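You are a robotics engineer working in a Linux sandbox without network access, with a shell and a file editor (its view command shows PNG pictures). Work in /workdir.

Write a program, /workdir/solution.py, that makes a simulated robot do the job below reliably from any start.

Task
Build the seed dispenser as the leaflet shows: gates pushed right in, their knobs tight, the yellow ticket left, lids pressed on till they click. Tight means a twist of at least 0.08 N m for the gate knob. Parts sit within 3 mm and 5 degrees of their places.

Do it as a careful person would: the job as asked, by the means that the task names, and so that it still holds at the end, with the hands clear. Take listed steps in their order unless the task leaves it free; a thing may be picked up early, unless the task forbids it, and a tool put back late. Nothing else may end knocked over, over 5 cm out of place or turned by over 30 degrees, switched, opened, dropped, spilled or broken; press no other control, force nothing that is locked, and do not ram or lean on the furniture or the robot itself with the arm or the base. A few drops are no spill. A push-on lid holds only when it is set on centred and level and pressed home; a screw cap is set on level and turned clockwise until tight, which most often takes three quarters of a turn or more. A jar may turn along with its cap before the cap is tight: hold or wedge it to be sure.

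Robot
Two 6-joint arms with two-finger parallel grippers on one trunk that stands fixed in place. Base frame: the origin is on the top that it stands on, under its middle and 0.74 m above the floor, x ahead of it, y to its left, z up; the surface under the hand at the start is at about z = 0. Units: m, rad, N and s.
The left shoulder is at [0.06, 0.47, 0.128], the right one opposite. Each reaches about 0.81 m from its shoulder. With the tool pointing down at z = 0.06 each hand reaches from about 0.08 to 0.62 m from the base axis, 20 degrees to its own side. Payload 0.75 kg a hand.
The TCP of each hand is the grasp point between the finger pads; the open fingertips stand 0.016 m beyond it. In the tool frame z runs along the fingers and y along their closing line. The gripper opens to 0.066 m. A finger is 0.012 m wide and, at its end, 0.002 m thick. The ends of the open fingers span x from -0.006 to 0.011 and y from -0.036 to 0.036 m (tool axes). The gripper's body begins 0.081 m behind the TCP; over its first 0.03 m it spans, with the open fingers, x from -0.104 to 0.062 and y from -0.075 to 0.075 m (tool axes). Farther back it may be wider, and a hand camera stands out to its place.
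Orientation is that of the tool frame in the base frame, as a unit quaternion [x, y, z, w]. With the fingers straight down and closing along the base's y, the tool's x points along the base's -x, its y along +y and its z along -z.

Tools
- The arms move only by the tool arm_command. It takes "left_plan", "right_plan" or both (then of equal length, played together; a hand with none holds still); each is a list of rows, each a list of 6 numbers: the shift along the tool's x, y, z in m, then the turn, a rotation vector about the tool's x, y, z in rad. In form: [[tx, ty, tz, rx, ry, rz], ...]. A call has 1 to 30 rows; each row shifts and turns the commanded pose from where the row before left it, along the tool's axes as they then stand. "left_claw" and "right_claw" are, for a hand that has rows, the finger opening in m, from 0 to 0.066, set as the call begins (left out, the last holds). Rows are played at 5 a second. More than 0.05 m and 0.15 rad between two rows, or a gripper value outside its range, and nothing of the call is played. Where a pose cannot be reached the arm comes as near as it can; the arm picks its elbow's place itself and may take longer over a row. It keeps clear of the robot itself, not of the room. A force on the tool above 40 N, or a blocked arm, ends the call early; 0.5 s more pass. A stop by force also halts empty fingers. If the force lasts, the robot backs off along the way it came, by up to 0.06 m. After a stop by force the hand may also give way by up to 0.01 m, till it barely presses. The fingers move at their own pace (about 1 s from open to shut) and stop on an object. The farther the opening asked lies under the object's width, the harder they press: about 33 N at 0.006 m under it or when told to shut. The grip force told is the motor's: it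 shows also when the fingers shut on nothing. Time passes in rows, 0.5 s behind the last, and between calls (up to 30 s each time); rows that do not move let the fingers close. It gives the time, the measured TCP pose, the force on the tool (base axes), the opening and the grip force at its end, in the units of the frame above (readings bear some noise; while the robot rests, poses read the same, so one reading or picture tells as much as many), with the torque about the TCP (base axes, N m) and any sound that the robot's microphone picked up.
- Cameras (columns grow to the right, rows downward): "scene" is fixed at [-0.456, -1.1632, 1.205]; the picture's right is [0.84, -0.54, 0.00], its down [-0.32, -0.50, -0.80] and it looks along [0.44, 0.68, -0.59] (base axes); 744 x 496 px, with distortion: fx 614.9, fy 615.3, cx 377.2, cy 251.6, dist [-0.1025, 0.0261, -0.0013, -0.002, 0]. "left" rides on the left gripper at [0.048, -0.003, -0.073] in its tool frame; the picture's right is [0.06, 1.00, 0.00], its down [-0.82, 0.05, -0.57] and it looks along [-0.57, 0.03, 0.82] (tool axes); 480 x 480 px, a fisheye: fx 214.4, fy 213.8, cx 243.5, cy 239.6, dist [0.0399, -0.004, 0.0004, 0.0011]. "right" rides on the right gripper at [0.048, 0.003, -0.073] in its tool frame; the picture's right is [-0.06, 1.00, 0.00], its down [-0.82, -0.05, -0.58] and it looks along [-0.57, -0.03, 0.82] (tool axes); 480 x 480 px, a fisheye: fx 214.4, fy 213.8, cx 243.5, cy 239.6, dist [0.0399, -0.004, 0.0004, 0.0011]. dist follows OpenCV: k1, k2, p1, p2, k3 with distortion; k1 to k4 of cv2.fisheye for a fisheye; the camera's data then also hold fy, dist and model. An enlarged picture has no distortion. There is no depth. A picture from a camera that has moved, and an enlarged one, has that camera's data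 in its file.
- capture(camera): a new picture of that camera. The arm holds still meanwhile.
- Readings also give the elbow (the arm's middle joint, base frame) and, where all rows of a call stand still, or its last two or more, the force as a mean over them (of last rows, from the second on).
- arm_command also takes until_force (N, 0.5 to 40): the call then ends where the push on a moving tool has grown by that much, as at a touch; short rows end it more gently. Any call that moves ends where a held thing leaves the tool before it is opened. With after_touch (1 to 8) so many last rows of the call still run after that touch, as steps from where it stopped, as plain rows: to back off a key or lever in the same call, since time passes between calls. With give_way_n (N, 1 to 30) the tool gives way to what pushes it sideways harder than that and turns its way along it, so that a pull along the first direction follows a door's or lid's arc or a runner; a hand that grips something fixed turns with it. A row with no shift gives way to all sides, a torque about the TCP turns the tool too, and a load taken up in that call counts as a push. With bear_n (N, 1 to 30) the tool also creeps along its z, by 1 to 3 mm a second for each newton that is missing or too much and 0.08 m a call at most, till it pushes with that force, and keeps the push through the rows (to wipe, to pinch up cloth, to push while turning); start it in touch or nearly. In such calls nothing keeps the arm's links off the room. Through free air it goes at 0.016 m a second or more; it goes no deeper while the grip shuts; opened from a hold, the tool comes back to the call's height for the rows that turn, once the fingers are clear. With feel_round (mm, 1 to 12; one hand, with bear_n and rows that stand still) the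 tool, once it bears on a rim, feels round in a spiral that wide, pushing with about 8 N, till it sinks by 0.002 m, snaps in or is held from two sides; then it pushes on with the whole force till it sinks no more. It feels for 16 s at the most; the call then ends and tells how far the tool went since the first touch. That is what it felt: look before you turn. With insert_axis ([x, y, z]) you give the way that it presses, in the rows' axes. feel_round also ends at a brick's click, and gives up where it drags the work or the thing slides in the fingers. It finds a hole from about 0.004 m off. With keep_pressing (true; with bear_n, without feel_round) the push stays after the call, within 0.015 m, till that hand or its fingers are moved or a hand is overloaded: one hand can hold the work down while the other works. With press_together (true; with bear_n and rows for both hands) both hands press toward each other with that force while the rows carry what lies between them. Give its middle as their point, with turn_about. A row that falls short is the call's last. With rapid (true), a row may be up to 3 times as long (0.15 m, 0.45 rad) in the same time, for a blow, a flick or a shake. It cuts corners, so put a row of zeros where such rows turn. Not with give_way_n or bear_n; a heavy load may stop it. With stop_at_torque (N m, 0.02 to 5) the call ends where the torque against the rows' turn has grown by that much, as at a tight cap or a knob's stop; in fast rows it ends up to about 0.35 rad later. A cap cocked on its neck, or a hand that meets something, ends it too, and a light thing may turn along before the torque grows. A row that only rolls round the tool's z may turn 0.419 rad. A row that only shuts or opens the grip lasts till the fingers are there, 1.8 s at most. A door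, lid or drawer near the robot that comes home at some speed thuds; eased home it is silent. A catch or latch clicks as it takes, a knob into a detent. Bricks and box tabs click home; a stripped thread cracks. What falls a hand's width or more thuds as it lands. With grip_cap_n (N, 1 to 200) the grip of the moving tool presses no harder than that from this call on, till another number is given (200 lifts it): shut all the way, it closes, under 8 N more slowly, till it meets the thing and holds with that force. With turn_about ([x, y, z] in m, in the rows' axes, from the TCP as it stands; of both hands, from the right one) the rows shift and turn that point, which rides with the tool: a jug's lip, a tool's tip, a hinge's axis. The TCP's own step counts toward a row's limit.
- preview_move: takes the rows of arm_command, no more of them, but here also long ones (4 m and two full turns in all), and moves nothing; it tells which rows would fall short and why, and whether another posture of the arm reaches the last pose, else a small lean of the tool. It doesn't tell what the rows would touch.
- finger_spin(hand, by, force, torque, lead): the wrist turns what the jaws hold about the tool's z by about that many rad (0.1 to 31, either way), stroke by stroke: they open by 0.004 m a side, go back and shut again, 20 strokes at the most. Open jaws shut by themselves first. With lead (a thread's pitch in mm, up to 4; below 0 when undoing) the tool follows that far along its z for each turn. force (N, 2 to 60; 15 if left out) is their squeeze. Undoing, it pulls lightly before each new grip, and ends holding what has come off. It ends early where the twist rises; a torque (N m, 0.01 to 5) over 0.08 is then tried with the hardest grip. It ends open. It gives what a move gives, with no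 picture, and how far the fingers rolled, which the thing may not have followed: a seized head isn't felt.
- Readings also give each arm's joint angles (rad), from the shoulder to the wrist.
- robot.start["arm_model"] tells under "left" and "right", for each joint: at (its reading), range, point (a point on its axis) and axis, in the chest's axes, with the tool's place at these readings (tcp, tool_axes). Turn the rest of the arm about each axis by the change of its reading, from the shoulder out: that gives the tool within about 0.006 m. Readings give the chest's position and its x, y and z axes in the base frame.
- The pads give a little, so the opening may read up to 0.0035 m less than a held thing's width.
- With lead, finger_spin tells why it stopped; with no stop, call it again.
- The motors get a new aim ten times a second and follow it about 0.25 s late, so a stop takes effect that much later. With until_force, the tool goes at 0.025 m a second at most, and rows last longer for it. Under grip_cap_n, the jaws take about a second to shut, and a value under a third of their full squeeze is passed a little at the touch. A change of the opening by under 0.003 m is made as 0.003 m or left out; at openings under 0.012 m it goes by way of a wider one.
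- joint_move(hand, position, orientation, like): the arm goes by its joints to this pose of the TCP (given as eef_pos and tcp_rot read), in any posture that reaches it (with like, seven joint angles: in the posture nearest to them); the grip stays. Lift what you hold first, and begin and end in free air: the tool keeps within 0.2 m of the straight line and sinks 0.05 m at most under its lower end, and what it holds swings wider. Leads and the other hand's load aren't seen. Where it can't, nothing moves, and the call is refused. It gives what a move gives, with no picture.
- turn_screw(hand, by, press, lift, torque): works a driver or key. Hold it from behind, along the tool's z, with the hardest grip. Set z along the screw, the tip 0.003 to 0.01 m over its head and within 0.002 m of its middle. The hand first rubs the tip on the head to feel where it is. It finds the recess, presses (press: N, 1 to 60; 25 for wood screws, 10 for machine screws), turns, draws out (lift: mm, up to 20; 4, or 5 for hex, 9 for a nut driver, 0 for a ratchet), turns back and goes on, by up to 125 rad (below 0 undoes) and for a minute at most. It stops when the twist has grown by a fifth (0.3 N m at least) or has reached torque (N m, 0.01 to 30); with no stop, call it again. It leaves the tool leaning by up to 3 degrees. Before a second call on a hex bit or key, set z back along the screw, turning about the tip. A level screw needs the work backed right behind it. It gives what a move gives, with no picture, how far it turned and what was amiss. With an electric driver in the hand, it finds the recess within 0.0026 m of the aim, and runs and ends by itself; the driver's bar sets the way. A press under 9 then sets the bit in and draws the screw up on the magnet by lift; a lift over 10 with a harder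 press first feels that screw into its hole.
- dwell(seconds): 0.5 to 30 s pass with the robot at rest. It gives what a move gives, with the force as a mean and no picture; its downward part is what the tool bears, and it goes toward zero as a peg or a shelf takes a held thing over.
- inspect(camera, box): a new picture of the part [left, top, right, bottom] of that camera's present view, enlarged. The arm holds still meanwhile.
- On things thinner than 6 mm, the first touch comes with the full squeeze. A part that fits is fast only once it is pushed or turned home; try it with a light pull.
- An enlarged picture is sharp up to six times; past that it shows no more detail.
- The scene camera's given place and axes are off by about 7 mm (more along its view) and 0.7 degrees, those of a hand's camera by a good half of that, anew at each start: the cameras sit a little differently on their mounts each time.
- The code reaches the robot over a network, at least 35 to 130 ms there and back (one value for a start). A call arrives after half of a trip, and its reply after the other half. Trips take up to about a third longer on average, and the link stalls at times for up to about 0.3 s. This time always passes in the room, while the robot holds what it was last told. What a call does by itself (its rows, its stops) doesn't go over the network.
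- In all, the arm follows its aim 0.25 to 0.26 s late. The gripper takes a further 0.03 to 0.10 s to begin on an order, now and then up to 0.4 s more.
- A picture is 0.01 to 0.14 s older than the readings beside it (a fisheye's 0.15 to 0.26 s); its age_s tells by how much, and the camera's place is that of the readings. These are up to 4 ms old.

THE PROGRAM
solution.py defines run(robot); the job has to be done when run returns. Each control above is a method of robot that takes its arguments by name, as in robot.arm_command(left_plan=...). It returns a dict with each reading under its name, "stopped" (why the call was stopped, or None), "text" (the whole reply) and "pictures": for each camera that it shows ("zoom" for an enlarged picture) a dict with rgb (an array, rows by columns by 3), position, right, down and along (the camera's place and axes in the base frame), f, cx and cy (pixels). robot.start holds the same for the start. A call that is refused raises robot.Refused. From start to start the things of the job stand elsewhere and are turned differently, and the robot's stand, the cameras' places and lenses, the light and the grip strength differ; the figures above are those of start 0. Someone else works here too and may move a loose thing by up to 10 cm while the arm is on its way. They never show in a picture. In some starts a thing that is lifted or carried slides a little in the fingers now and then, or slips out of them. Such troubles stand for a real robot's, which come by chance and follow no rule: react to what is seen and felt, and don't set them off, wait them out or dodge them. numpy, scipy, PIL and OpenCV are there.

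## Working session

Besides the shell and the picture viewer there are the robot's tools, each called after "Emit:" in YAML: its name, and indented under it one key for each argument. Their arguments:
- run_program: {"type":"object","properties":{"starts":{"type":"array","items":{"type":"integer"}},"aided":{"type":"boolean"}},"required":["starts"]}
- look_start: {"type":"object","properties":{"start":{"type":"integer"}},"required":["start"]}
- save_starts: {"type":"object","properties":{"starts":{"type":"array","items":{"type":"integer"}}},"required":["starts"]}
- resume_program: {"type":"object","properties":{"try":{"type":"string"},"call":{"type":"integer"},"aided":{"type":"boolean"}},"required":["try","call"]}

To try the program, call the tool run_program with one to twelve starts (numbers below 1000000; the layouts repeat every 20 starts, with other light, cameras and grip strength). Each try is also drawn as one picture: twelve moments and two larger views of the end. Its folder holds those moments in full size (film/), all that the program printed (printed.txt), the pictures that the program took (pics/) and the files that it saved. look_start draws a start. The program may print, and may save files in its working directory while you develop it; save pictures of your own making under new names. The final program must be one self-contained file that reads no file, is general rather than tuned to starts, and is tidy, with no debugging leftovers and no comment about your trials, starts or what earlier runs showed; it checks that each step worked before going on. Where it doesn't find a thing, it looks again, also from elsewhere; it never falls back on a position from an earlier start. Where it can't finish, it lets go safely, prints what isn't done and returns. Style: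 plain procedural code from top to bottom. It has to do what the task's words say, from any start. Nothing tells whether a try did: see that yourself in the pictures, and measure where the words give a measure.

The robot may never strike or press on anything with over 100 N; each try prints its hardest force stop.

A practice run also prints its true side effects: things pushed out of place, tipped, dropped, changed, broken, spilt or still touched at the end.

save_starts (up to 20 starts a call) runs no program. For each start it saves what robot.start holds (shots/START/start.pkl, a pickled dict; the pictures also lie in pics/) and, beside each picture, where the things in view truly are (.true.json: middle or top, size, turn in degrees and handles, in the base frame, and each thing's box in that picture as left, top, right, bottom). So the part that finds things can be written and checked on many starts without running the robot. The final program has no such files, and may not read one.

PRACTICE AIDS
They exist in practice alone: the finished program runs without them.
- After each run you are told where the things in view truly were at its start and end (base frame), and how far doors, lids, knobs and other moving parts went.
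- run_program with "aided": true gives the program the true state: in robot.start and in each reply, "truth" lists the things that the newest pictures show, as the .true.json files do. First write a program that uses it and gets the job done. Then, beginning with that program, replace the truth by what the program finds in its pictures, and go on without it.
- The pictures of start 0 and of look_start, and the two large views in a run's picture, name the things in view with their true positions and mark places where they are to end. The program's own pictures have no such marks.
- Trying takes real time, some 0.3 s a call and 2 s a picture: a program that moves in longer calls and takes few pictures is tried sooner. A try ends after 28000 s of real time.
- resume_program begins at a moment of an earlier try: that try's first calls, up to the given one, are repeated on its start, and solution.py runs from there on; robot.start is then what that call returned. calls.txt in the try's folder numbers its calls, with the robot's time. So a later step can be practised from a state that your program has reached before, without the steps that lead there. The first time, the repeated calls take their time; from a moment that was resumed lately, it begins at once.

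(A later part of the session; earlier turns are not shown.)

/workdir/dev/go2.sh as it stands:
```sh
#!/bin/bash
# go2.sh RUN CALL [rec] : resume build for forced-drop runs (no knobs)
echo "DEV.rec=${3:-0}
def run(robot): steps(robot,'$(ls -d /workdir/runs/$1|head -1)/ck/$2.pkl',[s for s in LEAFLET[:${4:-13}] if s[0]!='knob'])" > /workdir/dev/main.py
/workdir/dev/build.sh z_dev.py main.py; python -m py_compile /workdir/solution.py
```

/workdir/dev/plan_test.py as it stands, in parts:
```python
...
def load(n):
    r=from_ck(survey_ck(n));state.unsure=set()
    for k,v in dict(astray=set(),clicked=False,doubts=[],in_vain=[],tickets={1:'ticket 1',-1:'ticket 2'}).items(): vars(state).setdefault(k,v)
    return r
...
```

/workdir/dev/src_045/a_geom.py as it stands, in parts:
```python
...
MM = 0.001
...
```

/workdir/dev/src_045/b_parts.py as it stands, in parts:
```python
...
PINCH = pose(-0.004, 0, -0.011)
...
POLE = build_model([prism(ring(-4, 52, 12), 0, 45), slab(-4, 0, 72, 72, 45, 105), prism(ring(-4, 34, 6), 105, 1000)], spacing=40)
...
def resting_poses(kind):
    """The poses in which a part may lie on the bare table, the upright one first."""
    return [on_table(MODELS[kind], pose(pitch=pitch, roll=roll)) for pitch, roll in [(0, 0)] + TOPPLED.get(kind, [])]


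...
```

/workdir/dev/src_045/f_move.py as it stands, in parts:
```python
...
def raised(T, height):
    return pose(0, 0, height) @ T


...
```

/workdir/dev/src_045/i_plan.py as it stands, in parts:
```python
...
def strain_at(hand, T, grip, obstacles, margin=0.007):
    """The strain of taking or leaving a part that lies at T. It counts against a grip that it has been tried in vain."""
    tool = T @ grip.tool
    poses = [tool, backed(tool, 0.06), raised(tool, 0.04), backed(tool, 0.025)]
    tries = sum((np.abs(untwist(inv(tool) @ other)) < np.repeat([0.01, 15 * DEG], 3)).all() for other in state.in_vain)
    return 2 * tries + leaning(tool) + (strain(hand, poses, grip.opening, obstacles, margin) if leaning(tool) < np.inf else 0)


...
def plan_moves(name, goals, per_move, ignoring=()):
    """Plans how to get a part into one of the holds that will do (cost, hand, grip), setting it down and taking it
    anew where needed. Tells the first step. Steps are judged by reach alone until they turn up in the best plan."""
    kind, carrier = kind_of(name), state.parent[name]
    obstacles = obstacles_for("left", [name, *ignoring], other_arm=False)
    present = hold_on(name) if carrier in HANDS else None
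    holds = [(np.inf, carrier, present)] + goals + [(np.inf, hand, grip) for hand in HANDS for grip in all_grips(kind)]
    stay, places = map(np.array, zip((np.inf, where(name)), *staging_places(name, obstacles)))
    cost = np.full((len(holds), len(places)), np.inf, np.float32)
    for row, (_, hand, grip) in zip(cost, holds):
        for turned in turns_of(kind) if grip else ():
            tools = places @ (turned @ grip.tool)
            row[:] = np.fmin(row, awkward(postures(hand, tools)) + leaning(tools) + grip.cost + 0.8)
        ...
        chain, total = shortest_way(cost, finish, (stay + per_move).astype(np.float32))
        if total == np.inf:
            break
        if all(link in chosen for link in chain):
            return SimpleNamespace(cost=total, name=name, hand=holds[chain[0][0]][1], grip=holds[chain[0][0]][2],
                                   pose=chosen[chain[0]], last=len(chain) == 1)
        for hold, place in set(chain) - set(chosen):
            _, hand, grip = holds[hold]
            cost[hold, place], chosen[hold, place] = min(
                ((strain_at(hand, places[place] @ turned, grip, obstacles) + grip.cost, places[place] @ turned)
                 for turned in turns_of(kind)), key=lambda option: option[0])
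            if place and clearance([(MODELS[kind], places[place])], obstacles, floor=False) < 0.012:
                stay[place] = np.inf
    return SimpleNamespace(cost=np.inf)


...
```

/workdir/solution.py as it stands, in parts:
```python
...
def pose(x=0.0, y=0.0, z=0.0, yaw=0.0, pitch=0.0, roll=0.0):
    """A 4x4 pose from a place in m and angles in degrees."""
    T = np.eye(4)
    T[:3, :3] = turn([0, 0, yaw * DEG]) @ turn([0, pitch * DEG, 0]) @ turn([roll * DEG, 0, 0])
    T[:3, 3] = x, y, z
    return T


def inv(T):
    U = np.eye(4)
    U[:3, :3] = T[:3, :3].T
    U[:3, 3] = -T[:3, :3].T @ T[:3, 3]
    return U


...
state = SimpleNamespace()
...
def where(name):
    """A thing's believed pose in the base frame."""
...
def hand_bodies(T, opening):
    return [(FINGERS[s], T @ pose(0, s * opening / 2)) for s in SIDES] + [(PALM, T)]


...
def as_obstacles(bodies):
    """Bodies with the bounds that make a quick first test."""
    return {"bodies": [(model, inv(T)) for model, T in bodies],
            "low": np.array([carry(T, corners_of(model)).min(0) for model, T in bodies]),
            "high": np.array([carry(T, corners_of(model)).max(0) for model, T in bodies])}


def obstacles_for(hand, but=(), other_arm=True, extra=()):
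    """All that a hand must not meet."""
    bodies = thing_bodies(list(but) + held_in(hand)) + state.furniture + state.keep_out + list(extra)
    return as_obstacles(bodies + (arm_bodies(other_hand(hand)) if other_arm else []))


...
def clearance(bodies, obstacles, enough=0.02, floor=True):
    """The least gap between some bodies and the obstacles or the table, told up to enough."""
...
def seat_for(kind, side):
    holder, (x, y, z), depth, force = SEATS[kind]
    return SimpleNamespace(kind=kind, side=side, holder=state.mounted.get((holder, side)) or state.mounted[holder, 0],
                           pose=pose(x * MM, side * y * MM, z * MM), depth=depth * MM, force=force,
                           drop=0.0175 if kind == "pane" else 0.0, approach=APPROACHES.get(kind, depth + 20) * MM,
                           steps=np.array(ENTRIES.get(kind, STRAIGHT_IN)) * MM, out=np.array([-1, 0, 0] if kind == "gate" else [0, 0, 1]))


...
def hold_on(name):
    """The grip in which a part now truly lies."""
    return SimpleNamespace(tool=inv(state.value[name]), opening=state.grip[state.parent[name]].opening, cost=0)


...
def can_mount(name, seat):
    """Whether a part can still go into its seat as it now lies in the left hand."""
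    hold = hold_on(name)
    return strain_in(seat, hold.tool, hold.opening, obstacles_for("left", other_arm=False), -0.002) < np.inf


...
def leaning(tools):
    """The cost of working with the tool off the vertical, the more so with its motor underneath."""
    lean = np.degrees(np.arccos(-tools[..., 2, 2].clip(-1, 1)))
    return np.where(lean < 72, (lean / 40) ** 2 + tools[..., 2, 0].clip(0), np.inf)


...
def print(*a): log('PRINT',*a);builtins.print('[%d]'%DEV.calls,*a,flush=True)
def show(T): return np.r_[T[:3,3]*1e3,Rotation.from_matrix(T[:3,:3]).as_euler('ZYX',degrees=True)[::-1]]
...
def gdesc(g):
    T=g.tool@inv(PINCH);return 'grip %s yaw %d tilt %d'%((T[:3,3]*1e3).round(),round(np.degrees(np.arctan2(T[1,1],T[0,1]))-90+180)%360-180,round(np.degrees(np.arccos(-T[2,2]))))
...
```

```bash
cd /workdir && cat > /tmp/t1.py <<'E'
import sys,pickle
sys.path.insert(0,'/workdir');sys.path.insert(0,'/workdir/dev')
import numpy as np, glob
import solution as S
from solution import *
st=pickle.load(open('/workdir/runs/047_start18/ck/359.pkl','rb'))
vars(S.state).update(st)
print(show(where('grid')), show(where('left')), show(state.value['grid']))
g=state.grip['left']; print(gdesc(g))
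print('in hand',show(PINCH@state.value['grid']@g.tool@inv(PINCH)).round(1))
seat=seat_for('grid',0)
print(can_mount('grid',seat))
h=hold_on('grid')
ob=obstacles_for('left',['grid'],other_arm=False)
for T in resting_poses('grid'):
    tool=pose(.3,.3,0)@T@h.tool
    print(show(tool), leaning(tool), [clearance([b],as_obstacles([(POLE,np.eye(4))])) for b in hand_bodies(tool,h.opening)])
E
python -W ignore /tmp/t1.py; cat src/b_parts.py
```

```text
[0] [260.57 417.24 244.85  -6.67  14.53  -0.1 ] [268.73 418.39 259.61 179.91  -0.81 179.79] [  7.95  -1.2   14.87 173.24 -13.73 179.91]
[0] grip [0. 0. 9.] yaw 0 tilt 10
[0] in hand [ 1.9 -0.2 -4.6  6.6  3.8 -1.3]
[0] False
[0] [304.19 299.26  16.36 173.02  13.62 178.27] 0.14575431925282215 [np.float64(0.0022910712441544107), np.float64(-0.004745044016201367), 0.02]
# ---------------------------------------------------------------- the parts (mm; x away from the front, y left, z up)

def ring(x, radius, count):
    return [(x + radius * np.cos(a), radius * np.sin(a)) for a in np.arange(count) * 2 * np.pi / count]


SIDES = (1, -1)
SHAPES = {
    "foot": [slab(0, 0, 139, 199, 0, 12)] + frame(0, 0, 107, 148, 102, 142, 12, 17)
    + [wall for s in SIDES for wall in frame(0, s * 84, 98.8, 20.8, 90.8, 12.8, 12, 36, 1)],
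    "panel": [slab(0, 0, 90, 12, 1, 111) + slab(0, 0, 88, 10, 0, 112)],
    "pan": [slab(0, 0, 100, 140, 0, 4)] + frame(0, 0, 100, 140, 95.6, 135.6, 0, 18),
    "grid": frame(0, 0, 93, 133, 85.5, 126, 0, 13) + [slab(0, k * 21.2, 93, 4, 0, 13) for k in range(-2, 3)],
    "bracket": [box(-49, 49, -26.3, 26.3, 15.5, 30), box(41, 45, -59, 59, 30, 48)]
    + [solid for s in SIDES for solid in (box(s * 18.8, s * 49, -94, 94, 15.5, 30), box(-49, 49, s * 63.7, s * 94, 15.5, 30),
                                          box(-49, 49, s * 74.6, s * 94, 0, 30))],
    "spout": frame(0, 0, 36, 36, 28, 28, 0, 36) + frame(0, 0, 56, 56, 28, 28, 36, 39.6)
    + frame(0, 0, 56, 56, 28, 28, 45.2, 49) + frame(0, 0, 49, 49, 41, 41, 49, 64, 1)
    + [box(-38, -28, -28, 28, 36, 39.6), box(22, 28, -28, 28, 39.6, 45.2)]
    + [prism([(-38, s * 28), (-38, s * 23), (-34, s * 20.5), (28, s * 20.5), (28, s * 28)], 39.6, 45.2) for s in SIDES],
    "gate": [prism([(x, s * y) for x, y in ((-49, 12), (-39, 20), (46, 20), (49, 17)) for s in SIDES], 0, 3.8),
             slab(-36, 0, 15.7, 15.7, 3.8, 17), prism(ring(-36, 3, 6), 17, 27)],
    "knob": [[(x, y, z) for radius, z in ((13, 0), (12.1, 19)) for x, y in ring(0, radius, 12)], prism(ring(0, 3.6, 12), -0.2, 1)],
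    "hopper": frame(-42.6, 0, 9.8, 50, 3.8, 43.8, 88.5, 104, 0.8) + [slab(-42.6, 0, 9.8, 50, 88.5, 90.5)]
    + [[(-22 + k * x, s * y, z) for x, z in ((1.9, 40), (4.9, 40), (4.9, 107), (3.9, 107), (1.9, 105)) for y in (22, 26)]
       for k in SIDES for s in SIDES],
    "pane": [slab(0, 0, 3, 51, 0, 62)],
    "ticket": [slab(0, 0, 3, 43, 0, 45)],
    "lid": [slab(0, 0, 68.5, 50.5, 0, 6.5), slab(0, 0, 75.6, 57.6, 6.5, 8.9), slab(0, 0, 30.3, 6.9, 8.9, 23)],
    "block": [slab(0, 0, 112, 80, 0, 23.6)],
    "rack": [slab(0, 0, 151, 65, 0, 15.7)],
}
SEE_THROUGH = {"hopper": frame(0, 0, 76, 58, 70, 52, 40, 115) + frame(0, 0, 40, 40, 34, 34, 0, 15.7)
               + [slab(0, 0, 40, 40, 15.7, 15.7)[::2] + slab(0, 0, 76, 58, 40, 40)[::2]]}
MODELS = {kind: build_model(solids, SEE_THROUGH.get(kind, ())) for kind, solids in SHAPES.items()}
# Only the rims of the knob and of its hole show as edges, not its flutes.
MODELS["knob"] = build_model(SHAPES["knob"], spacing=1.0)
RIMS = np.abs(MODELS["knob"]["tangents"][:, 2]) < 0.5
MODELS["knob"].update({key: MODELS["knob"][key][RIMS] for key in ("points", "tangents")})

# What stands in the two holders at the start.
CONTENTS = {
    "block": [("panel 1", pose(0, 0.024, 0.006)), ("panel 2", pose(0, -0.024, 0.006))],
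    "rack": [(name, pose(x, 0, 0.006)) for name, x in
             (("ticket 1", -0.06), ("ticket 2", -0.02), ("pane 1", 0.02), ("pane 2", 0.06))],
}

# How a part that has toppled may lie (pitch and roll).
TOPPLED = {"hopper": [(0, 90), (0, -90), (90, 0), (-79, 0), (180, 0)], "knob": [(90, 0), (180, 0)], "pane": [(90, 0)], "ticket": [(90, 0)],
           "spout": [(0, 74), (0, -74), (0, 90), (0, -90), (74, 0), (90, 0), (-60, 0), (180, 0)], "panel": [(0, 90), (90, 0)],
           "bracket": [(90, 0), (-90, 0)]}
# The turns after which a part looks much as before, though it isn't the same.
LOOKALIKES = {"spout": [pose(yaw=90), pose(yaw=180), pose(yaw=270)], "hopper": [pose(yaw=180)], "gate": [pose(yaw=180)],
              "bracket": [pose(yaw=180)], "knob": [pose(0, 0, 0.019, roll=180)]}
# What has the table's colour, and what is so white that it may glare.
WOODEN, WHITE = ("panel", "block", "rack"), ("gate",)

# The hand in the tool frame. A finger's y counts outward from its tip's face.
FINGER_LINES = [((8.95, 0, 16), (-1.14, 0, 16)), ((-1.14, 0, 16), (-19.08, 5.02, -36)),
                ((9, 1.38, 16), (14.22, 13.14, -10)), ((8.95, 0, 16), (15.97, 3.88, -20)),
                ((2.8, 1.76, -1.69), (6.25, 3.75, -20)), ((2.8, 1.76, -1.69), (-7.07, 4.57, -30))]
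FINGER = [[(x, y, 16.3) for x in (-1.5, 9.3) for y in (0, 1.6)] + [(x, y, -45) for x in (-23, 25) for y in (5.5, 27)],
          box(-24, 28, 6, 28, -81, -45)]
PINCH = pose(-0.004, 0, -0.011)
FINGERS = {s: build_model([np.multiply(solid, (1, s, 1)) for solid in FINGER], spacing=3.5) for s in SIDES}
PALM = build_model([box(-23, 23, -75, 75, -118, -81), box(20, 62, -10, 10, -106, -82), box(-108, -20, -24, 24, -152, -105),
                    box(-30, 30, -36, 36, -230, -118)], spacing=9)
ARM_LINK = build_model([box(-34, 34, -34, 34, 20, 330)], spacing=20)
LEAFLET_STAND = build_model([[(x, y, z) for x, z in ((0, 0), (148, 257), (296, 0)) for y in (-210, 210)]], spacing=6)
POLE = build_model([prism(ring(-4, 52, 12), 0, 45), slab(-4, 0, 72, 72, 45, 105), prism(ring(-4, 34, 6), 105, 1000)], spacing=40)
ARM_FOOT = build_model([prism(ring(0, 100, 10), 0, 60)], spacing=30)
PATCH = build_model([prism(ring(0, 150, 8), -2, 0)], spacing=30)


def kind_of(name):
    return name.split()[0]


def on_table(model, attitude):
    """The pose in which a model that is turned like this touches the table with its middle over the origin."""
    T = attitude @ pose(*-middle_of(model))
    return pose(0, 0, -carry(T, model["points"])[:, 2].min()) @ T


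def resting_poses(kind):
    """The poses in which a part may lie on the bare table, the upright one first."""
    return [on_table(MODELS[kind], pose(pitch=pitch, roll=roll)) for pitch, roll in [(0, 0)] + TOPPLED.get(kind, [])]


def leaning_poses(kind):
    """Poses in which a part may lean on something, some 25 degrees apart."""
    slopes = [(pitch, around) for pitch in range(22, 170, 23) for around in np.linspace(0, 360, round(14 * np.sin(pitch * DEG)), False)]
    return [on_table(MODELS[kind], pose(pitch=pitch) @ pose(yaw=around)) for pitch, around in slopes if kind in TOPPLED or pitch < 50]


def finger_creases(opening):
    """The creases of both fingers that the hand's own camera sees."""
    lines = np.array([np.add(line, (0, opening / MM / 2, 0)) * (1, s, 1) for line in FINGER_LINES for s in SIDES]) * MM
    way = lines[:, 1] - lines[:, 0]
    points = (lines[:, :1] + np.linspace(0.06, 0.97, 20)[:, None] * way[:, None]).reshape(-1, 3)
    return {"points": points, "tangents": np.repeat(way / np.linalg.norm(way, axis=1, keepdims=True), 20, 0),
            "opaque": (), "milky": (), "low": points.min(0), "high": points.max(0)}
```

```bash
cd /workdir && python - <<'E'
p='src/i_plan.py';s=open(p).read()
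old='''            cost[hold, place], chosen[hold, place] = min(
                ((strain_at(hand, places[place] @ turned, grip, obstacles) + grip.cost, places[place] @ turned)
                 for turned in turns_of(kind)), key=lambda option: option[0])
'''
new='''            ways = [(raised(places[place], height) @ turned, grip.cost + height / MM)
                    for turned in turns_of(kind) for height in ((0, 0.008) if grip is present else (0,))]
            cost[hold, place], chosen[hold, place] = min(
                ((strain_at(hand, T, grip, obstacles) + extra, T) for T, extra in ways), key=lambda option: option[0])
'''
assert old in s
s=s.replace(old,new)
old='''    anew where needed. Tells the first step. Steps are judged by reach alone until they turn up in the best plan."""
'''
new='''    anew where needed. Tells the first step. Steps are judged by reach alone until they turn up in the best plan.
    A part that lies askew in the fingers may have to be let go just above the table."""
'''
assert old in s
s=s.replace(old,new)
open(p,'w').write(s)
E
dev/go2.sh 047_start18 359 1 5; cat src/a_geom.py src/c_kin.py
```

```text
from functools import cache
from itertools import islice, product, takewhile
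from types import SimpleNamespace

import cv2
import numpy as np
from scipy.spatial import ConvexHull
from scipy.spatial.transform import Rotation

MM = 0.001
DEG = np.pi / 180


# ---------------------------------------------------------------- poses

def turn(vector):
    return cv2.Rodrigues(np.array(vector, float))[0]


def pose(x=0.0, y=0.0, z=0.0, yaw=0.0, pitch=0.0, roll=0.0):
    """A 4x4 pose from a place in m and angles in degrees."""
    T = np.eye(4)
    T[:3, :3] = turn([0, 0, yaw * DEG]) @ turn([0, pitch * DEG, 0]) @ turn([roll * DEG, 0, 0])
    T[:3, 3] = x, y, z
    return T


def inv(T):
    U = np.eye(4)
    U[:3, :3] = T[:3, :3].T
    U[:3, 3] = -T[:3, :3].T @ T[:3, 3]
    return U


def carry(T, points):
    return np.asarray(points) @ T[:3, :3].T + T[:3, 3]


def twist(d):
    """The pose made of the shift d[:3] and the rotation vector d[3:]."""
    T = np.eye(4)
    T[:3, :3] = turn(d[3:])
    T[:3, 3] = d[:3]
    return T


def untwist(T):
    sine = 0.5 * np.array([T[2, 1] - T[1, 2], T[0, 2] - T[2, 0], T[1, 0] - T[0, 1]])
    angle = np.arctan2(np.linalg.norm(sine), 0.5 * (np.trace(T[:3, :3]) - 1))
    vector = sine / np.sinc(angle / np.pi) if angle < 3 else Rotation.from_matrix(T[:3, :3]).as_rotvec()
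    return np.concatenate([T[:3, 3], vector])


def skew(v):
    return np.array([[0, -v[2], v[1]], [v[2], 0, -v[0]], [-v[1], v[0], 0]])


def adjoint(T):
    """Takes a small motion in the frame T to the same motion in T's parent frame."""
    A = np.zeros((6, 6))
    A[:3, :3] = A[3:, 3:] = T[:3, :3]
    A[:3, 3:] = skew(T[:3, 3]) @ T[:3, :3]
    return A


def spread(shift, angle):
    """A pose covariance from standard deviations in mm and degrees."""
    return np.diag(np.r_[np.ones(3) * shift * MM, np.ones(3) * angle * DEG] ** 2)


def in_own_axes(T, cov, point):
    """A covariance about a point of the pose T and along the base's axes, told about and along T itself."""
    A = adjoint(inv(T) @ pose(*carry(T, point)))
    return A @ cov @ A.T


def stands(T):
    return T[2, 2] > 0.97


def yaw_of(T):
    return np.degrees(np.arctan2(T[1, 0], T[0, 0]))


# ---------------------------------------------------------------- solid models

def box(x0, x1, y0, y1, z0, z1):
    return [(x, y, z) for x in (x0, x1) for y in (y0, y1) for z in (z0, z1)]


def slab(x, y, dx, dy, z0, z1):
    return box(x - dx / 2, x + dx / 2, y - dy / 2, y + dy / 2, z0, z1)


def prism(outline, z0, z1):
    return [(x, y, z) for x, y in outline for z in (z0, z1)]


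def frame(x, y, dx, dy, hx, hy, z0, z1, bevel=0.0):
    """Four walls, dx by dy outside, round a hole of hx by hy whose upper edge may be bevelled."""
    def section(outer, inner):
        top = [(inner / 2, z1 - bevel), (inner / 2 + bevel, z1)] if bevel else [(inner / 2, z1)]
        return [(inner / 2, z0), (outer / 2, z0), (outer / 2, z1)] + top
    return [[(x + s * a, y + b, z) for a, z in section(dx, hx) for b in (-dy / 2, dy / 2)] for s in (-1, 1)] + \
           [[(x + b, y + s * a, z) for a, z in section(dy, hy) for b in (-dx / 2, dx / 2)] for s in (-1, 1)]


def faces_of(corners):
    planes = []
    for plane in ConvexHull(corners).equations:
        if not any(np.allclose(plane, other, atol=1e-6) for other in planes):
            planes.append(plane)
    return np.array(planes)


def stack_planes(solids):
    planes = [faces_of(corners) for corners in solids]
    most = max(len(p) for p in planes)
    return np.array([np.vstack([p] + [p[:1]] * (most - len(p))) for p in planes])


def build_model(solids, milky=(), spacing=2.0):
    """Points along the creases of a union of convex solids, given by their corners in mm."""
    every = [np.array(s, float) * MM for s in list(solids) + list(milky)]
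    planes = stack_planes(every)
    points, tangents = [], []
    for corners in every:
        faces = faces_of(corners)
        on = np.abs(corners @ faces[:, :3].T + faces[:, 3]) < 1e-7
        for i in range(len(corners)):
            for j in range(i):
                if (on[i] & on[j]).sum() < 2:
                    continue
                way = corners[j] - corners[i]
                length = np.linalg.norm(way)
                count = int(round(length / (spacing * MM)))
                for t in (np.arange(count) + 0.5) / max(count, 1):
                    points.append(corners[i] + t * way)
                    tangents.append(way / length)
    points, tangents = np.array(points), np.array(tangents)
    u = np.cross(tangents, np.eye(3)[np.abs(tangents).argmin(1)])
    u /= np.linalg.norm(u, axis=1, keepdims=True)
    v = np.cross(tangents, u)
    filled = np.zeros(len(points), int)
    for a in (np.arange(24) + 0.5) * np.pi / 12:
        probe = points + 0.1 * MM * (np.cos(a) * u + np.sin(a) * v)
        filled += ((planes[:, :, :3] @ probe.T + planes[:, :, 3:]).max(1) < 0).any(0)
    keep = np.flatnonzero((filled != 12) & (filled < 24))
    cells = np.c_[np.round(points[keep] / (0.5 * MM)), np.round(np.abs(tangents[keep]))]
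    keep = keep[np.sort(np.unique(cells, axis=0, return_index=True)[1])]
    corners = np.vstack(every)
    return {"points": points[keep], "tangents": tangents[keep], "solids": every, "planes": planes,
            "opaque": planes[:len(solids)], "milky": planes[len(solids):], "low": corners.min(0), "high": corners.max(0)}


def hidden(points, eye, planes):
    """Which points a set of convex solids hides from the eye."""
    if not len(planes) or not len(points):
        return np.zeros(len(points), bool)
    a = (planes[:, :, :3] @ points.T + planes[:, :, 3:] + 0.05 * MM).astype(np.float32)
    b = (planes[:, :, :3] @ eye + planes[:, :, 3]).astype(np.float32)[:, :, None]
    closing = a - b
    t = a / np.where(np.abs(closing) < 1e-9, -1e-9, closing)
    enter = np.where(closing > 1e-9, t, 0).max(1).clip(0)
    leave = np.where(closing > 1e-9, 1, t).min(1).clip(None, 1)
    return (enter < leave).any(0)


def merge(placed):
    """One model made of several (model, pose) pairs."""
    def stacked(key):
        most = max(m[key].shape[1] for m, T in placed)
        return np.vstack([np.concatenate([m[key]] + [m[key][:, :1]] * (most - m[key].shape[1]), 1) @ inv(T) for m, T in placed])

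    points = np.vstack([carry(T, m["points"]) for m, T in placed])
    return {"points": points, "tangents": np.vstack([m["tangents"] @ T[:3, :3].T for m, T in placed]),
            "solids": [carry(T, corners) for m, T in placed for corners in m["solids"]], "planes": stacked("planes"),
            "opaque": stacked("opaque"), "milky": stacked("milky"), "low": points.min(0), "high": points.max(0)}


def corners_of(model):
    return np.array(box(*np.c_[model["low"], model["high"]].ravel()))


def middle_of(model):
    return (model["low"] + model["high"]) / 2


def radius_of(model):
    return np.linalg.norm(model["high"] - model["low"]) / 2


def apart(model, T, U):
    """How far a model's points lie from each other in two poses."""
    return np.sqrt(np.mean(np.sum((carry(T, model["points"]) - carry(U, model["points"])) ** 2, 1)))


# ---------------------------------------------------------------- the arms' kinematics

HANDS = ("left", "right")
SHOULDER = {"left": np.array([0.06, 0.47, 0.128]), "right": np.array([0.06, -0.47, 0.128])}
MIRROR = {"left": np.array([-1, 1, 1, -1, 1, -1]), "right": np.ones(6)}
UPPER_ARM, FOREARM, WRIST = np.array([0.05955, 0, 0.3]), 0.3, 0.1997
LINKS = np.array([[0, 0, 0], [0, 0, 0], UPPER_ARM, [0, 0, FOREARM], [0, 0, 0], [0, 0, 0]])
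AXES = np.eye(3)[[2, 1, 1, 2, 1, 2]]
LOWEST = np.array([-2.95, -1.75, 0.45, -2.95, -1.75, -2.95])
HIGHEST = np.array([2.95, 1.17, 2.9, 2.95, 2.14, 2.95])


def arm_frames(hand, q):
    """The tool's pose at the joint angles q, and the place and axis of each joint."""
    R, at = np.eye(3), SHOULDER[hand]
    places, axes = [], []
    for link, axis, sign, angle in zip(LINKS, AXES, MIRROR[hand], q):
        at = at + R @ link
        places.append(at)
        axes.append(R @ axis * sign)
        R = R @ turn(axis * sign * angle)
    T = np.eye(4)
    T[:3, :3], T[:3, 3] = R, at + WRIST * R[:, 2]
    return T, np.array(places), np.array(axes)


def tool_at(hand, q):
    return arm_frames(hand, q)[0]


def jacobian(hand, q):
    """How the tool moves (base axes) with each joint."""
    T, places, axes = arm_frames(hand, q)
    return np.vstack([np.cross(axes, T[:3, 3] - places).T, axes.T])


def postures(hand, T):
    """The joint angles that put the tool at each of the poses T with the wrist bent down; nan where there are none."""
    x, y, z = (T[:, :3, 3] - WRIST * T[:, :3, 2] - SHOULDER[hand]).T
    upper, lean = np.linalg.norm(UPPER_ARM), np.arctan2(UPPER_ARM[0], UPPER_ARM[2])
    cosine = (x * x + y * y + z * z - upper ** 2 - FOREARM ** 2) / (2 * upper * FOREARM)
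    bend, waist = np.arccos(cosine.clip(-1, 1)), np.arctan2(y, x)
    shoulder = np.arctan2(np.hypot(x, y), z) - np.arctan2(FOREARM * np.sin(bend), upper + FOREARM * cosine) - lean
    c, s, down, out = np.cos(waist), np.sin(waist), np.cos(shoulder + bend + lean), np.sin(shoulder + bend + lean)
    M = np.array([[c * down, s * down, -out], [-s, c, 0 * c], [c * out, s * out, down]]).transpose(2, 0, 1) @ T[:, :3, :3]
    q = MIRROR[hand] * np.array([waist, shoulder, bend + lean, np.arctan2(M[:, 1, 2], M[:, 0, 2]),
                                 np.arccos(M[:, 2, 2].clip(-1, 1)), np.arctan2(M[:, 2, 1], -M[:, 2, 0])]).T
    q[(np.abs(cosine) > 1) | (q < LOWEST).any(1) | (q > HIGHEST).any(1) | (q[:, 4] < 0.25) | (np.hypot(x, y) < 0.08)] = np.nan
    return q


def joints_for(hand, T):
    q = postures(hand, T[None])[0]
    return None if np.isnan(q[0]) else q


def read_joints(reply, hand):
    """The joint angles of a reply, refined by its finer reading of the tool's place."""
    q = np.array(reply[hand + "_joint angles"])[[0, 1, 3, 4, 5, 6]]
    J = jacobian(hand, q)[:3]
    miss = reply[hand + "_eef_pos"] - tool_at(hand, q)[:3, 3]
    return q + J.T @ np.linalg.solve(J @ J.T + 0.01 * np.eye(3), miss)


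def camera_pose(picture):
    u, _, v = np.linalg.svd(np.c_[picture["right"], picture["down"], picture["along"]])
    C = np.eye(4)
    C[:3, :3], C[:3, 3] = u @ v, picture["position"]
    return C


def pointing(x, y, z, yaw=0.0, tilt=0.0):
    """A tool pose with the fingers down, closing along y and the camera in front, turned by yaw and
    then tilted about the closing line so that the fingers point away from the camera's side."""
    return pose(x, y, z, yaw, 180 - tilt)


def weight_on_joints(hand, q):
    """Roughly the torque that the arm's own weight puts on each joint."""
    T, places, axes = arm_frames(hand, q)
    torque = np.zeros(6)
    for weight, at, joints in ((8, places[1:3].mean(0), 2), (7, places[2:4].mean(0), 3), (9, places[3] + 0.07 * T[:3, 2], 6)):
        arm = at - places[:joints]
        torque[:joints] += weight * (arm[:, 0] * axes[:joints, 1] - arm[:, 1] * axes[:joints, 0])
    return torque
```

Emit:
resume_program:
  try: "047_start18"
  call: 359
  aided: true

```text
start 18: the program ran to its end; ended at 624 s after 105 calls; force stops 1, the hardest at 40 N; side effects: none; picture: runs/048_start18/film.png
truly, at the start (base frame, m): dispenser foot middle [0.427, 0.148, 0.018], turned -89.0 degrees; bin bracket middle [0.226, 0.329, 0.024], turned -123.0 degrees; spill pan middle [0.41, 0.345, 0.009], turned 8.0 degrees; spill grid middle [0.594, 0.243, 0.007], turned -68.0 degrees; side panel middle [0.484, 0.513, 0.062], turned -121.0 degrees; spout housing middle [0.367, -0.012, 0.032], turned -74.0 degrees; slide gate middle [0.236, 0.174, 0.014], turned -85.0 degrees; seed hopper middle [0.49, -0.022, 0.058], turned -95.0 degrees; hopper pane middle [0.474, -0.223, 0.037], turned -113.0 degrees; chia price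 ticket middle [0.402, -0.192, 0.029], turned -113.0 degrees; side panel middle [0.46, 0.472, 0.062], turned -121.0 degrees; spout housing middle [0.357, -0.097, 0.032], turned -85.0 degrees; slide gate middle [0.28, 0.091, 0.014], turned -95.0 degrees; seed hopper middle [0.474, -0.1, 0.058], turned -90.0 degrees; hopper pane middle [0.511, -0.239, 0.037], turned -113.0 degrees; flax price ticket middle [0.438, -0.207, 0.029], turned -113.0 degrees
truly, at the end (base frame, m): dispenser foot middle [0.402, 0.151, 0.018], turned -79.0 degrees; bin bracket middle [0.402, 0.151, 0.123], turned -79.0 degrees; spill pan middle [0.403, 0.151, 0.021], turned 101.0 degrees; spill grid middle [0.403, 0.15, 0.023], turned -79.0 degrees; side panel middle [0.386, 0.234, 0.068], turned -79.0 degrees; spout housing middle [0.367, -0.012, 0.032], turned -74.0 degrees; slide gate middle [0.236, 0.174, 0.014], turned -85.0 degrees; seed hopper middle [0.49, -0.022, 0.058], turned -95.0 degrees; hopper pane middle [0.474, -0.223, 0.037], turned -113.0 degrees; chia price ticket middle [0.402, -0.192, 0.029], turned -113.0 degrees; side panel middle [0.418, 0.069, 0.068], turned -79.0 degrees; spout housing middle [0.357, -0.097, 0.032], turned -85.0 degrees; slide gate middle [0.28, 0.091, 0.014], turned -95.0 degrees; seed hopper middle [0.474, -0.1, 0.058], turned -90.0 degrees; hopper pane middle [0.511, -0.239, 0.037], turned -113.0 degrees; flax price ticket middle [0.438, -0.207, 0.029], turned -113.0 degrees
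[464] 5 of 5 parts are mounted.
[464] END mounted 5 real 297 cpu 12
```

```bash
cd /workdir && cat src/d_edge.py src/e_belief.py
```

```text
# ---------------------------------------------------------------- fitting models to pictures

def project(view, points):
    return points[..., :2] / points[..., 2:] * view["f"] + [view["cx"], view["cy"]]


def prepare(picture):
    """Adds the picture's tones, stretched in the shadows, and the grain of their slopes."""
    view = dict(picture)
    view["tone"] = cv2.GaussianBlur(np.log(picture["rgb"].astype(np.float32) + 40), (0, 0), 0.7)
    slope = np.linalg.norm(view["tone"][:, 2:] - view["tone"][:, :-2], axis=2) / 2
    view["grain"] = max(0.003, float(np.median(slope)))
    return view


def sight(view, model, T, blockers=(), margin=3):
    """The model's visible crease points at the pose T (camera frame), with their picture normals and
    how far they move along these for a small motion of the model."""
    X = carry(T, model["points"])
    X[:, 2] = X[:, 2].clip(0.005)
    uv = project(view, X)
    size = view["rgb"].shape[1::-1]
    index = np.flatnonzero((X[:, 2] > 0.01) & (uv > margin).all(1) & (uv < np.subtract(size, margin + 1)).all(1))
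    index = index[~hidden(model["points"][index], inv(T)[:3, 3], model["opaque"])]
    for other, U in blockers:
        back = inv(U)
        index = index[~hidden(carry(back, X[index]), back[:3, 3], other["opaque"])]
    X, uv = X[index], uv[index]
    way = model["tangents"][index] @ T[:3, :3].T
    flat = way[:, :2] - X[:, :2] / X[:, 2:] * way[:, 2:]
    length = np.linalg.norm(flat, axis=1) + 1e-9
    normal = np.c_[-flat[:, 1], flat[:, 0]] / length[:, None]
    pull = np.c_[normal, -(normal * X[:, :2]).sum(1) / X[:, 2]] * (view["f"] / X[:, 2:]) @ T[:3, :3]
    veiled = hidden(model["points"][index], inv(T)[:3, 3], model["milky"])
    return {"index": index, "uv": uv, "normal": normal, "weight": length.clip(0, 1), "plain": 1 - 0.65 * veiled,
            "J": np.c_[pull, np.cross(model["points"][index], pull)]}


def edges_along(view, uv, normal, reach):
    """For each point, the strength (0 to 1) and exact offset of the picture's edges along its normal."""
    steps = np.arange(-reach - 2, reach + 3, dtype=np.float32)
    side = np.c_[normal[:, 1], -normal[:, 0]]
    slopes = []
    for aside in (-3, -1.5, 0, 1.5, 3):
        at = (uv + aside * side)[:, None, :] + steps[None, :, None] * normal[:, None, :]
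        line = cv2.remap(view["tone"], at.astype(np.float32), None, cv2.INTER_LINEAR, borderMode=cv2.BORDER_REPLICATE)
        slopes.append((line[:, 2:] - line[:, :-2]) / 2)
    slope = np.linalg.norm(sum(slopes), axis=2) / 5
    uneven = np.linalg.norm(slopes[0] + slopes[1] - slopes[3] - slopes[4], axis=2) / 4
    before, here, after = slope[:, :-2], slope[:, 1:-1], slope[:, 2:]
    clean = (here - uneven[:, 1:-1] - 0.5 * view["grain"]).clip(0)
    strength = np.where((here > before) & (here >= after), clean ** 2 / (clean ** 2 + (3 * view["grain"]) ** 2), 0)
    strength *= 0.6 + 0.4 * here / (here + 0.1)
    if "unexplained" in view:
        at = uv[:, None, :] + steps[None, 2:-2, None] * normal[:, None, :]
        strength *= cv2.remap(view["unexplained"], at.astype(np.float32), None, cv2.INTER_LINEAR)
    offset = steps[2:-2] + (0.5 * (after - before) / np.maximum(2 * here - before - after, 1e-6)).clip(-0.5, 0.5)
    return strength, offset


def gather(views, model, T, blockers):
    """sight() for several views, whose entry 'eye' is the camera's pose in the frame of T."""
    return [sight(v, model, inv(v["eye"]) @ T, [(m, inv(v["eye"]) @ U) for m, U in blockers]) for v in views]


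def measure(views, seen, reach):
    found = [edges_along(v, s["uv"], s["normal"], reach) for v, s in zip(views, seen) if len(s["uv"])]
    weight = np.concatenate([s["weight"] for s in seen])
    return np.vstack([f[0] for f in found]) * weight[:, None], np.vstack([f[1] for f in found]), weight


def attraction(strength, offset, width):
    """For each place along a point's normal: how well the best edge nearby suits, and where it is."""
    span = int(2.5 * width) + 1
    size = strength.shape[1]
    padded = np.pad(strength, ((0, 0), (span, span)))
    where = np.pad(offset, ((0, 0), (span, span)))
    best, power, target = np.zeros_like(strength), np.zeros_like(strength), np.zeros_like(offset)
    for k in range(2 * span + 1):
        value = padded[:, k:k + size] * np.float32(np.exp(-0.5 * ((k - span) / width) ** 2))
        better = value > best
        best = np.where(better, value, best)
        power = np.where(better, padded[:, k:k + size], power)
        target = np.where(better, where[:, k:k + size], target)
    return power, target


def settle(A, strength, offset, z, widths, keep, centre=0):
    """Moves many guesses z (whitened pose changes) to their nearest fits; the best come first."""
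    rows = np.arange(len(A))
    reach = strength.shape[1] // 2
    outer = (A[:, :, None] * A[:, None, :]).reshape(len(A), -1)
    share = min(1.0, 60 / len(A))
    for width, count in zip(widths, keep):
        power, target = attraction(strength, offset, width)
        for step in range(5):
            s = z @ A.T
            cell = np.rint(s + reach).astype(int).clip(0, 2 * reach)
            aim = target[rows, cell]
            w = power[rows, cell] * np.exp(-0.5 * ((aim - s) / width) ** 2) * share
            score = w.sum(1) - 0.25 * ((z + centre) ** 2).sum(1)
            if step in (0, 4):
                order = np.argsort(-score)[:count]
                z, w, aim, score = z[order], w[order], aim[order], score[order]
            if step < 4:
                w = w / width ** 2
                H = (w @ outer).reshape(len(z), A.shape[1], -1) + np.eye(A.shape[1])
                z = np.linalg.solve(H, ((w * aim) @ A - centre)[:, :, None])[:, :, 0]
    return z, score, H[0]


def polish(views, model, T, prior, root, blockers):
    """The nearest fit to T, its covariance, and how much of the model it finds in the pictures."""
    for widths in ((2.0, 1.2), (1.0, 0.7)):
        seen = gather(views, model, T, blockers)
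        J = np.vstack([s["J"] for s in seen])
        if len(J) < 12:
            return {"pose": T, "cov": root @ root.T, "match": 0.0, "score": 0.0, "count": len(J)}
        strength, offset, weight = measure(views, seen, 6)
        centre = np.linalg.solve(root, untwist(inv(prior) @ T))
        z, score, H = settle(J @ root, strength, offset, np.zeros((1, 6)), widths, (1, 1), centre)
        T = T @ twist(root @ z[0])
    near = (strength * np.exp(-0.5 * (offset - (J @ root @ z[0])[:, None]) ** 2)).max(1)
    plain = np.concatenate([s["plain"] for s in seen])
    match = near @ plain / (weight @ plain)
    return {"pose": T, "cov": root @ np.linalg.inv(H) @ root.T, "match": match, "count": len(J),
            "score": 60 * match - 0.25 * ((centre + z[0]) ** 2).sum()}


def fit(views, model, prior, cov, blockers=()):
    """The model's pose that suits the pictures best, near a prior pose with the covariance cov (model axes)."""
    root = np.linalg.cholesky(cov + 1e-12 * np.eye(6))
    seen = gather(views, model, prior, blockers)
    total = sum(len(s["uv"]) for s in seen)
    if total < 12:
        return {"pose": prior, "cov": cov, "match": 0.0, "score": 0.0, "count": total}
    dice = np.random.default_rng(0)
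    for s in seen:
        chosen = dice.random(len(s["uv"])) < 400 / total
        s.update({key: value[chosen] for key, value in s.items()})
    A = np.vstack([s["J"] for s in seen]) @ root
    blur = np.percentile(np.linalg.norm(A, axis=1), 80)
    strength, offset, _ = measure(views, seen, int(np.clip(3 * blur, 6, 90)))
    width = float(np.clip(blur / 5, 1.5, 5))
    z = dice.normal(size=(5000 if blur > 4 else 300, 6)) * 1.2
    z[0] = 0
    z = settle(A.astype(np.float32), strength, offset, z.astype(np.float32), (width, 0.6 * width + 0.4, 1.2), (300, 100, 60))[0]
    starts = []
    for guess in z:
        if len(starts) < 3 and all(np.sqrt(np.mean((A @ (guess - other)) ** 2)) > 1.5 for other in starts):
            starts.append(guess)
    fits = [polish(views, model, prior @ twist(root @ guess), prior, root, blockers) for guess in starts]
    return max(fits, key=lambda f: f["score"])


def edge_maps(view, cell):
    """For eight directions, how near each place of the picture lies to an edge that runs that way.
    The maps are coarser than the picture by the factor cell."""
    shrink = max(1.0, cell / 2.5)
    tone = view["tone"]
    if shrink > 1:
        tone = cv2.resize(tone, None, fx=1 / shrink, fy=1 / shrink, interpolation=cv2.INTER_AREA)
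    gx, gy = cv2.Sobel(tone, cv2.CV_32F, 1, 0, scale=0.125), cv2.Sobel(tone, cv2.CV_32F, 0, 1, scale=0.125)
    xx, yy, xy = [cv2.GaussianBlur(p.sum(2), (0, 0), 0.8) for p in (gx * gx, gy * gy, gx * gy)]
    power = np.hypot(xx - yy, 2 * xy)
    angle = 0.5 * np.arctan2(2 * xy, xx - yy)
    strength = power / (power + max(0.025, 4 * view["grain"]) ** 2)
    if "unexplained" in view:
        strength *= cv2.resize(view["unexplained"], strength.shape[::-1], interpolation=cv2.INTER_AREA)
    radius = cell / shrink
    disc = cv2.getStructuringElement(cv2.MORPH_ELLIPSE, (2 * int(0.5 * radius + 0.5) + 1,) * 2)
    maps = []
    for k in range(8):
        near = cv2.dilate(strength * np.cos(angle - k * np.pi / 8) ** 16, disc)
        near = cv2.GaussianBlur(near, (0, 0), 0.6 * radius) - 0.6 * cv2.GaussianBlur(near, (0, 0), 4 * radius)
        maps.append(np.pad(near[1:-1, 1:-1], 1))
    return np.array(maps), shrink


def sweep(view, model, arounds, reach, turn, step):
    """Yields likely poses of a model, the best first, that is shifted by up to reach (along x and y) and
    turned by up to turn degrees from one of the poses arounds, staying on its level."""
    back = inv(view["eye"])
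    depth = max(0.05, carry(back, carry(arounds[0], middle_of(model)) * [1, 1, 0.5])[2])
    maps, shrink = edge_maps(view, step * view["f"] / depth)
    rows, columns = maps.shape[1:]
    grid = np.stack(np.meshgrid(*[np.arange(-r, r + step / 2, step) for r in np.ones(2) * reach]), -1)
    shifts = (grid.reshape(-1, 2) @ back[:3, :2].T).astype(np.float32)
    sparse = dict(model, **{key: model[key][::1 + len(model["points"]) // 500] for key in ("points", "tangents")})
    wide = dict(view, f=1.0, cx=50.0, cy=50.0, rgb=np.empty((100, 100, 0)))
    turned, found = [], []
    for around in arounds:
        middle = carry(around, middle_of(model))
        radius = np.percentile(np.linalg.norm((carry(around, model["points"]) - middle)[:, :2], axis=1), 80)
        count = int(np.ceil(turn * DEG * radius / (1.3 * step)))
        turned += [pose(*middle, yaw) @ pose(*-middle) @ around for yaw in np.linspace(-turn, turn, 2 * count + 1)]
    for T in turned:
        seen = sight(wide, sparse, back @ T)
        usable = np.flatnonzero(seen["weight"] * seen["plain"] > 0.4)
        if len(usable) < 8:
            continue
        chosen = usable[np.linspace(0, len(usable) - 1, min(len(usable), 130)).astype(int)]
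        layer = np.rint(np.arctan2(seen["normal"][chosen, 1], seen["normal"][chosen, 0]) * 8 / np.pi).astype(int) % 8
        X = carry(back @ T, sparse["points"][seen["index"][chosen]]).astype(np.float32)
        scale = np.float32(view["f"] / shrink) / (X[:, 2:] + shifts[:, 2]).clip(0.01)
        u = ((X[:, :1] + shifts[:, 0]) * scale + np.float32((view["cx"] + 0.5) / shrink)).clip(0, columns - 1)
        v = ((X[:, 1:2] + shifts[:, 1]) * scale + np.float32((view["cy"] + 0.5) / shrink)).clip(0, rows - 1)
        cells = (layer[:, None].astype(np.int32) * rows + v.astype(np.int32)) * columns + u.astype(np.int32)
        score = maps.ravel()[cells].mean(0).reshape(grid.shape[:2])
        for i, j in np.argwhere((score == cv2.dilate(score, np.ones((5, 5)))) & (score > 0.4 * score.max())):
            found.append((score[i, j], grid[i, j], T))
    best = []
    for score, shift, T in sorted(found, key=lambda f: -f[0])[:600]:
        T = pose(*shift) @ T
        if all(apart(model, T, other) > 3 * step for other in best):
            best.append(T)
            yield T


# ---------------------------------------------------------------- what is known about where things are
#
# One Kalman filter holds the arms' errors, the cameras' places and every part's pose in the frame of what
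# carries it (the table, a hand or another part). Each entry has six uncertain numbers.

state = SimpleNamespace()
DRIFT = spread(0.8, 0.25)


class Trouble(Exception):
    """A step did not go as it should. After the message come the names of things that have gone astray."""


def believe(name, parent, value, cov):
    """Starts a new estimate, independent of all others."""
    if name not in state.slot:
        state.slot[name] = slice(len(state.cov), len(state.cov) + 6)
        state.cov = np.pad(state.cov, (0, 6))
    slot = state.slot[name]
    state.cov[slot, :] = state.cov[:, slot] = 0
    state.cov[slot, slot] = cov
    state.value[name], state.parent[name] = value, parent


def loosen(name, cov):
    state.cov[state.slot[name], state.slot[name]] += cov


def start_beliefs(robot):
    state.robot, state.reply = robot, robot.start
    state.slot, state.value, state.parent, state.cov = {}, {}, {}, np.zeros((0, 0))
    state.q, state.aim, state.looked_from, state.way, state.droop, state.grip = {}, {}, {}, {}, {}, {}
    state.unsure, state.astray, state.doubts, state.in_vain, state.clicked = set(HANDS), set(), [], [], False
    state.parked = {hand: False for hand in HANDS}
    state.things, state.mounted = [], {("foot", 0): "foot"}
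    state.furniture = [(POLE, np.eye(4))] + [(ARM_FOOT, pose(*SHOULDER[hand][:2])) for hand in HANDS]
    state.lens = {hand: {key: robot.start["pictures"][hand][key] for key in ("f", "fy", "cx", "cy", "dist")} for hand in HANDS}
    for hand in HANDS:
        state.q[hand] = state.aim[hand] = state.looked_from[hand] = read_joints(robot.start, hand)
        state.way[hand] = state.droop[hand] = np.zeros(6)
        mount = inv(tool_at(hand, state.q[hand])) @ camera_pose(robot.start["pictures"][hand])
        believe(hand + " offsets", None, np.zeros(6), np.eye(6) * (1.5 * DEG) ** 2)
        believe(hand + " sag", None, np.zeros(6), np.diag(np.array([0.01, 0.25, 0.35, 1, 1, 0.01]) * DEG) ** 2)
        believe(hand + " base", None, pose(*SHOULDER[hand]), spread(2, 0.3))
        believe(hand + " drift", None, np.eye(4), DRIFT)
        believe(hand + " camera", hand, mount, spread(3.5, 0.6))
        believe(hand + " fingers", hand, np.eye(4), spread((2, 0.3, 1), (0.3, 1, 0.3)))
    refresh()


def true_tool(hand, q):
    """Where the tool truly is when the joints read q."""
    T = tool_at(hand, q + state.value[hand + " offsets"] + state.value[hand + " sag"] * weight_on_joints(hand, q))
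    T[:3, 3] -= SHOULDER[hand]
    return state.value[hand + " base"] @ T @ state.value[hand + " drift"]


def where(name):
    """A thing's believed pose in the base frame."""
    if name is None:
        return np.eye(4)
    if name in HANDS:
        return state.tool[name]
    return where(state.parent[name]) @ state.value[name]


def refresh():
    state.tool = {hand: true_tool(hand, state.q[hand]) for hand in HANDS}


def dependence(name):
    """How a thing's pose (as a motion in the base frame) depends on the filter's numbers."""
    if name is None:
        return np.zeros((6, len(state.cov)))
    if name not in HANDS:
        J = dependence(state.parent[name])
        J[:, state.slot[name]] = adjoint(where(name))
        return J
    J = dependence(None)
    _, places, axes = arm_frames(name, state.q[name])
    J[:, state.slot[name + " offsets"]] = np.vstack([np.cross(places, axes).T, axes.T])
    J[:, state.slot[name + " sag"]] = J[:, state.slot[name + " offsets"]] * weight_on_joints(name, state.q[name])
    J[:, state.slot[name + " base"]] = adjoint(state.value[name + " base"])
    J[:, state.slot[name + " drift"]] = adjoint(where(name))
    return J


def relative(name, other):
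    """How a thing's pose against another's depends on the filter's numbers, and its covariance (own axes)."""
    H = adjoint(inv(where(name))) @ (dependence(name) - dependence(other))
    return H, H @ state.cov @ H.T


def let_drift():
    """What is left of an arm's error after calibration changes as the arm moves."""
    for hand in HANDS:
        moved = np.linalg.norm((state.q[hand] - state.looked_from[hand]) * [1, 1, 1, 0.6, 0.6, 0.4])
        if moved < 1e-3:
            continue
        kept = 0.99 * np.exp(-0.5 * (moved / 0.35) ** 2)
        name = hand + " drift"
        state.value[name] = twist(kept * untwist(state.value[name]))
        state.cov[state.slot[name], :] *= kept
        state.cov[:, state.slot[name]] *= kept
        loosen(name, (1 - kept ** 2) * DRIFT)
        state.looked_from[hand] = state.q[hand]
    refresh()


def absorb(H, information, pull):
    """Takes in a measurement of H times the filter's numbers, given as its information matrix and vector."""
    PH = state.cov @ H.T
    gain = PH @ np.linalg.inv(np.eye(6) + information @ H @ PH)
    change = gain @ pull
    state.cov -= gain @ information @ PH.T
    state.cov = (state.cov + state.cov.T) / 2
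    for name, slot in state.slot.items():
        value = state.value[name]
        state.value[name] = value + change[slot] if value.ndim == 1 else value @ twist(change[slot])
    refresh()


def carried_by(name, carrier):
    while name is not None and name != carrier:
        name = state.parent.get(name)
    return name == carrier


def with_contents(name):
    return [other for other in state.things if other == name] + \
           [other for other in state.things if other != name and carried_by(other, name)]


def held_in(hand):
    return [name for name in state.things if state.parent[name] == hand]


def opening_of(hand):
    return state.reply[hand + "_opening"]


def hand_bodies(T, opening):
    return [(FINGERS[s], T @ pose(0, s * opening / 2)) for s in SIDES] + [(PALM, T)]


def link_bodies(hand, q):
    _, places, axes = arm_frames(hand, q)
    bodies = []
    for start, end in ((places[1], places[2]), (places[2], places[3])):
        along = (end - start) / np.linalg.norm(end - start)
        T = pose(*start)
        T[:3, :3] = np.c_[np.cross(axes[1], along), axes[1], along]
        bodies.append((ARM_LINK, T))
    return bodies


def arm_bodies(hand):
    return hand_bodies(where(hand), opening_of(hand)) + link_bodies(hand, state.q[hand])


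def thing_bodies(but=()):
    return [(MODELS[kind_of(name)], where(name)) for name in state.things if name not in but]


def other_hand(hand):
    return HANDS[1 - HANDS.index(hand)]
```

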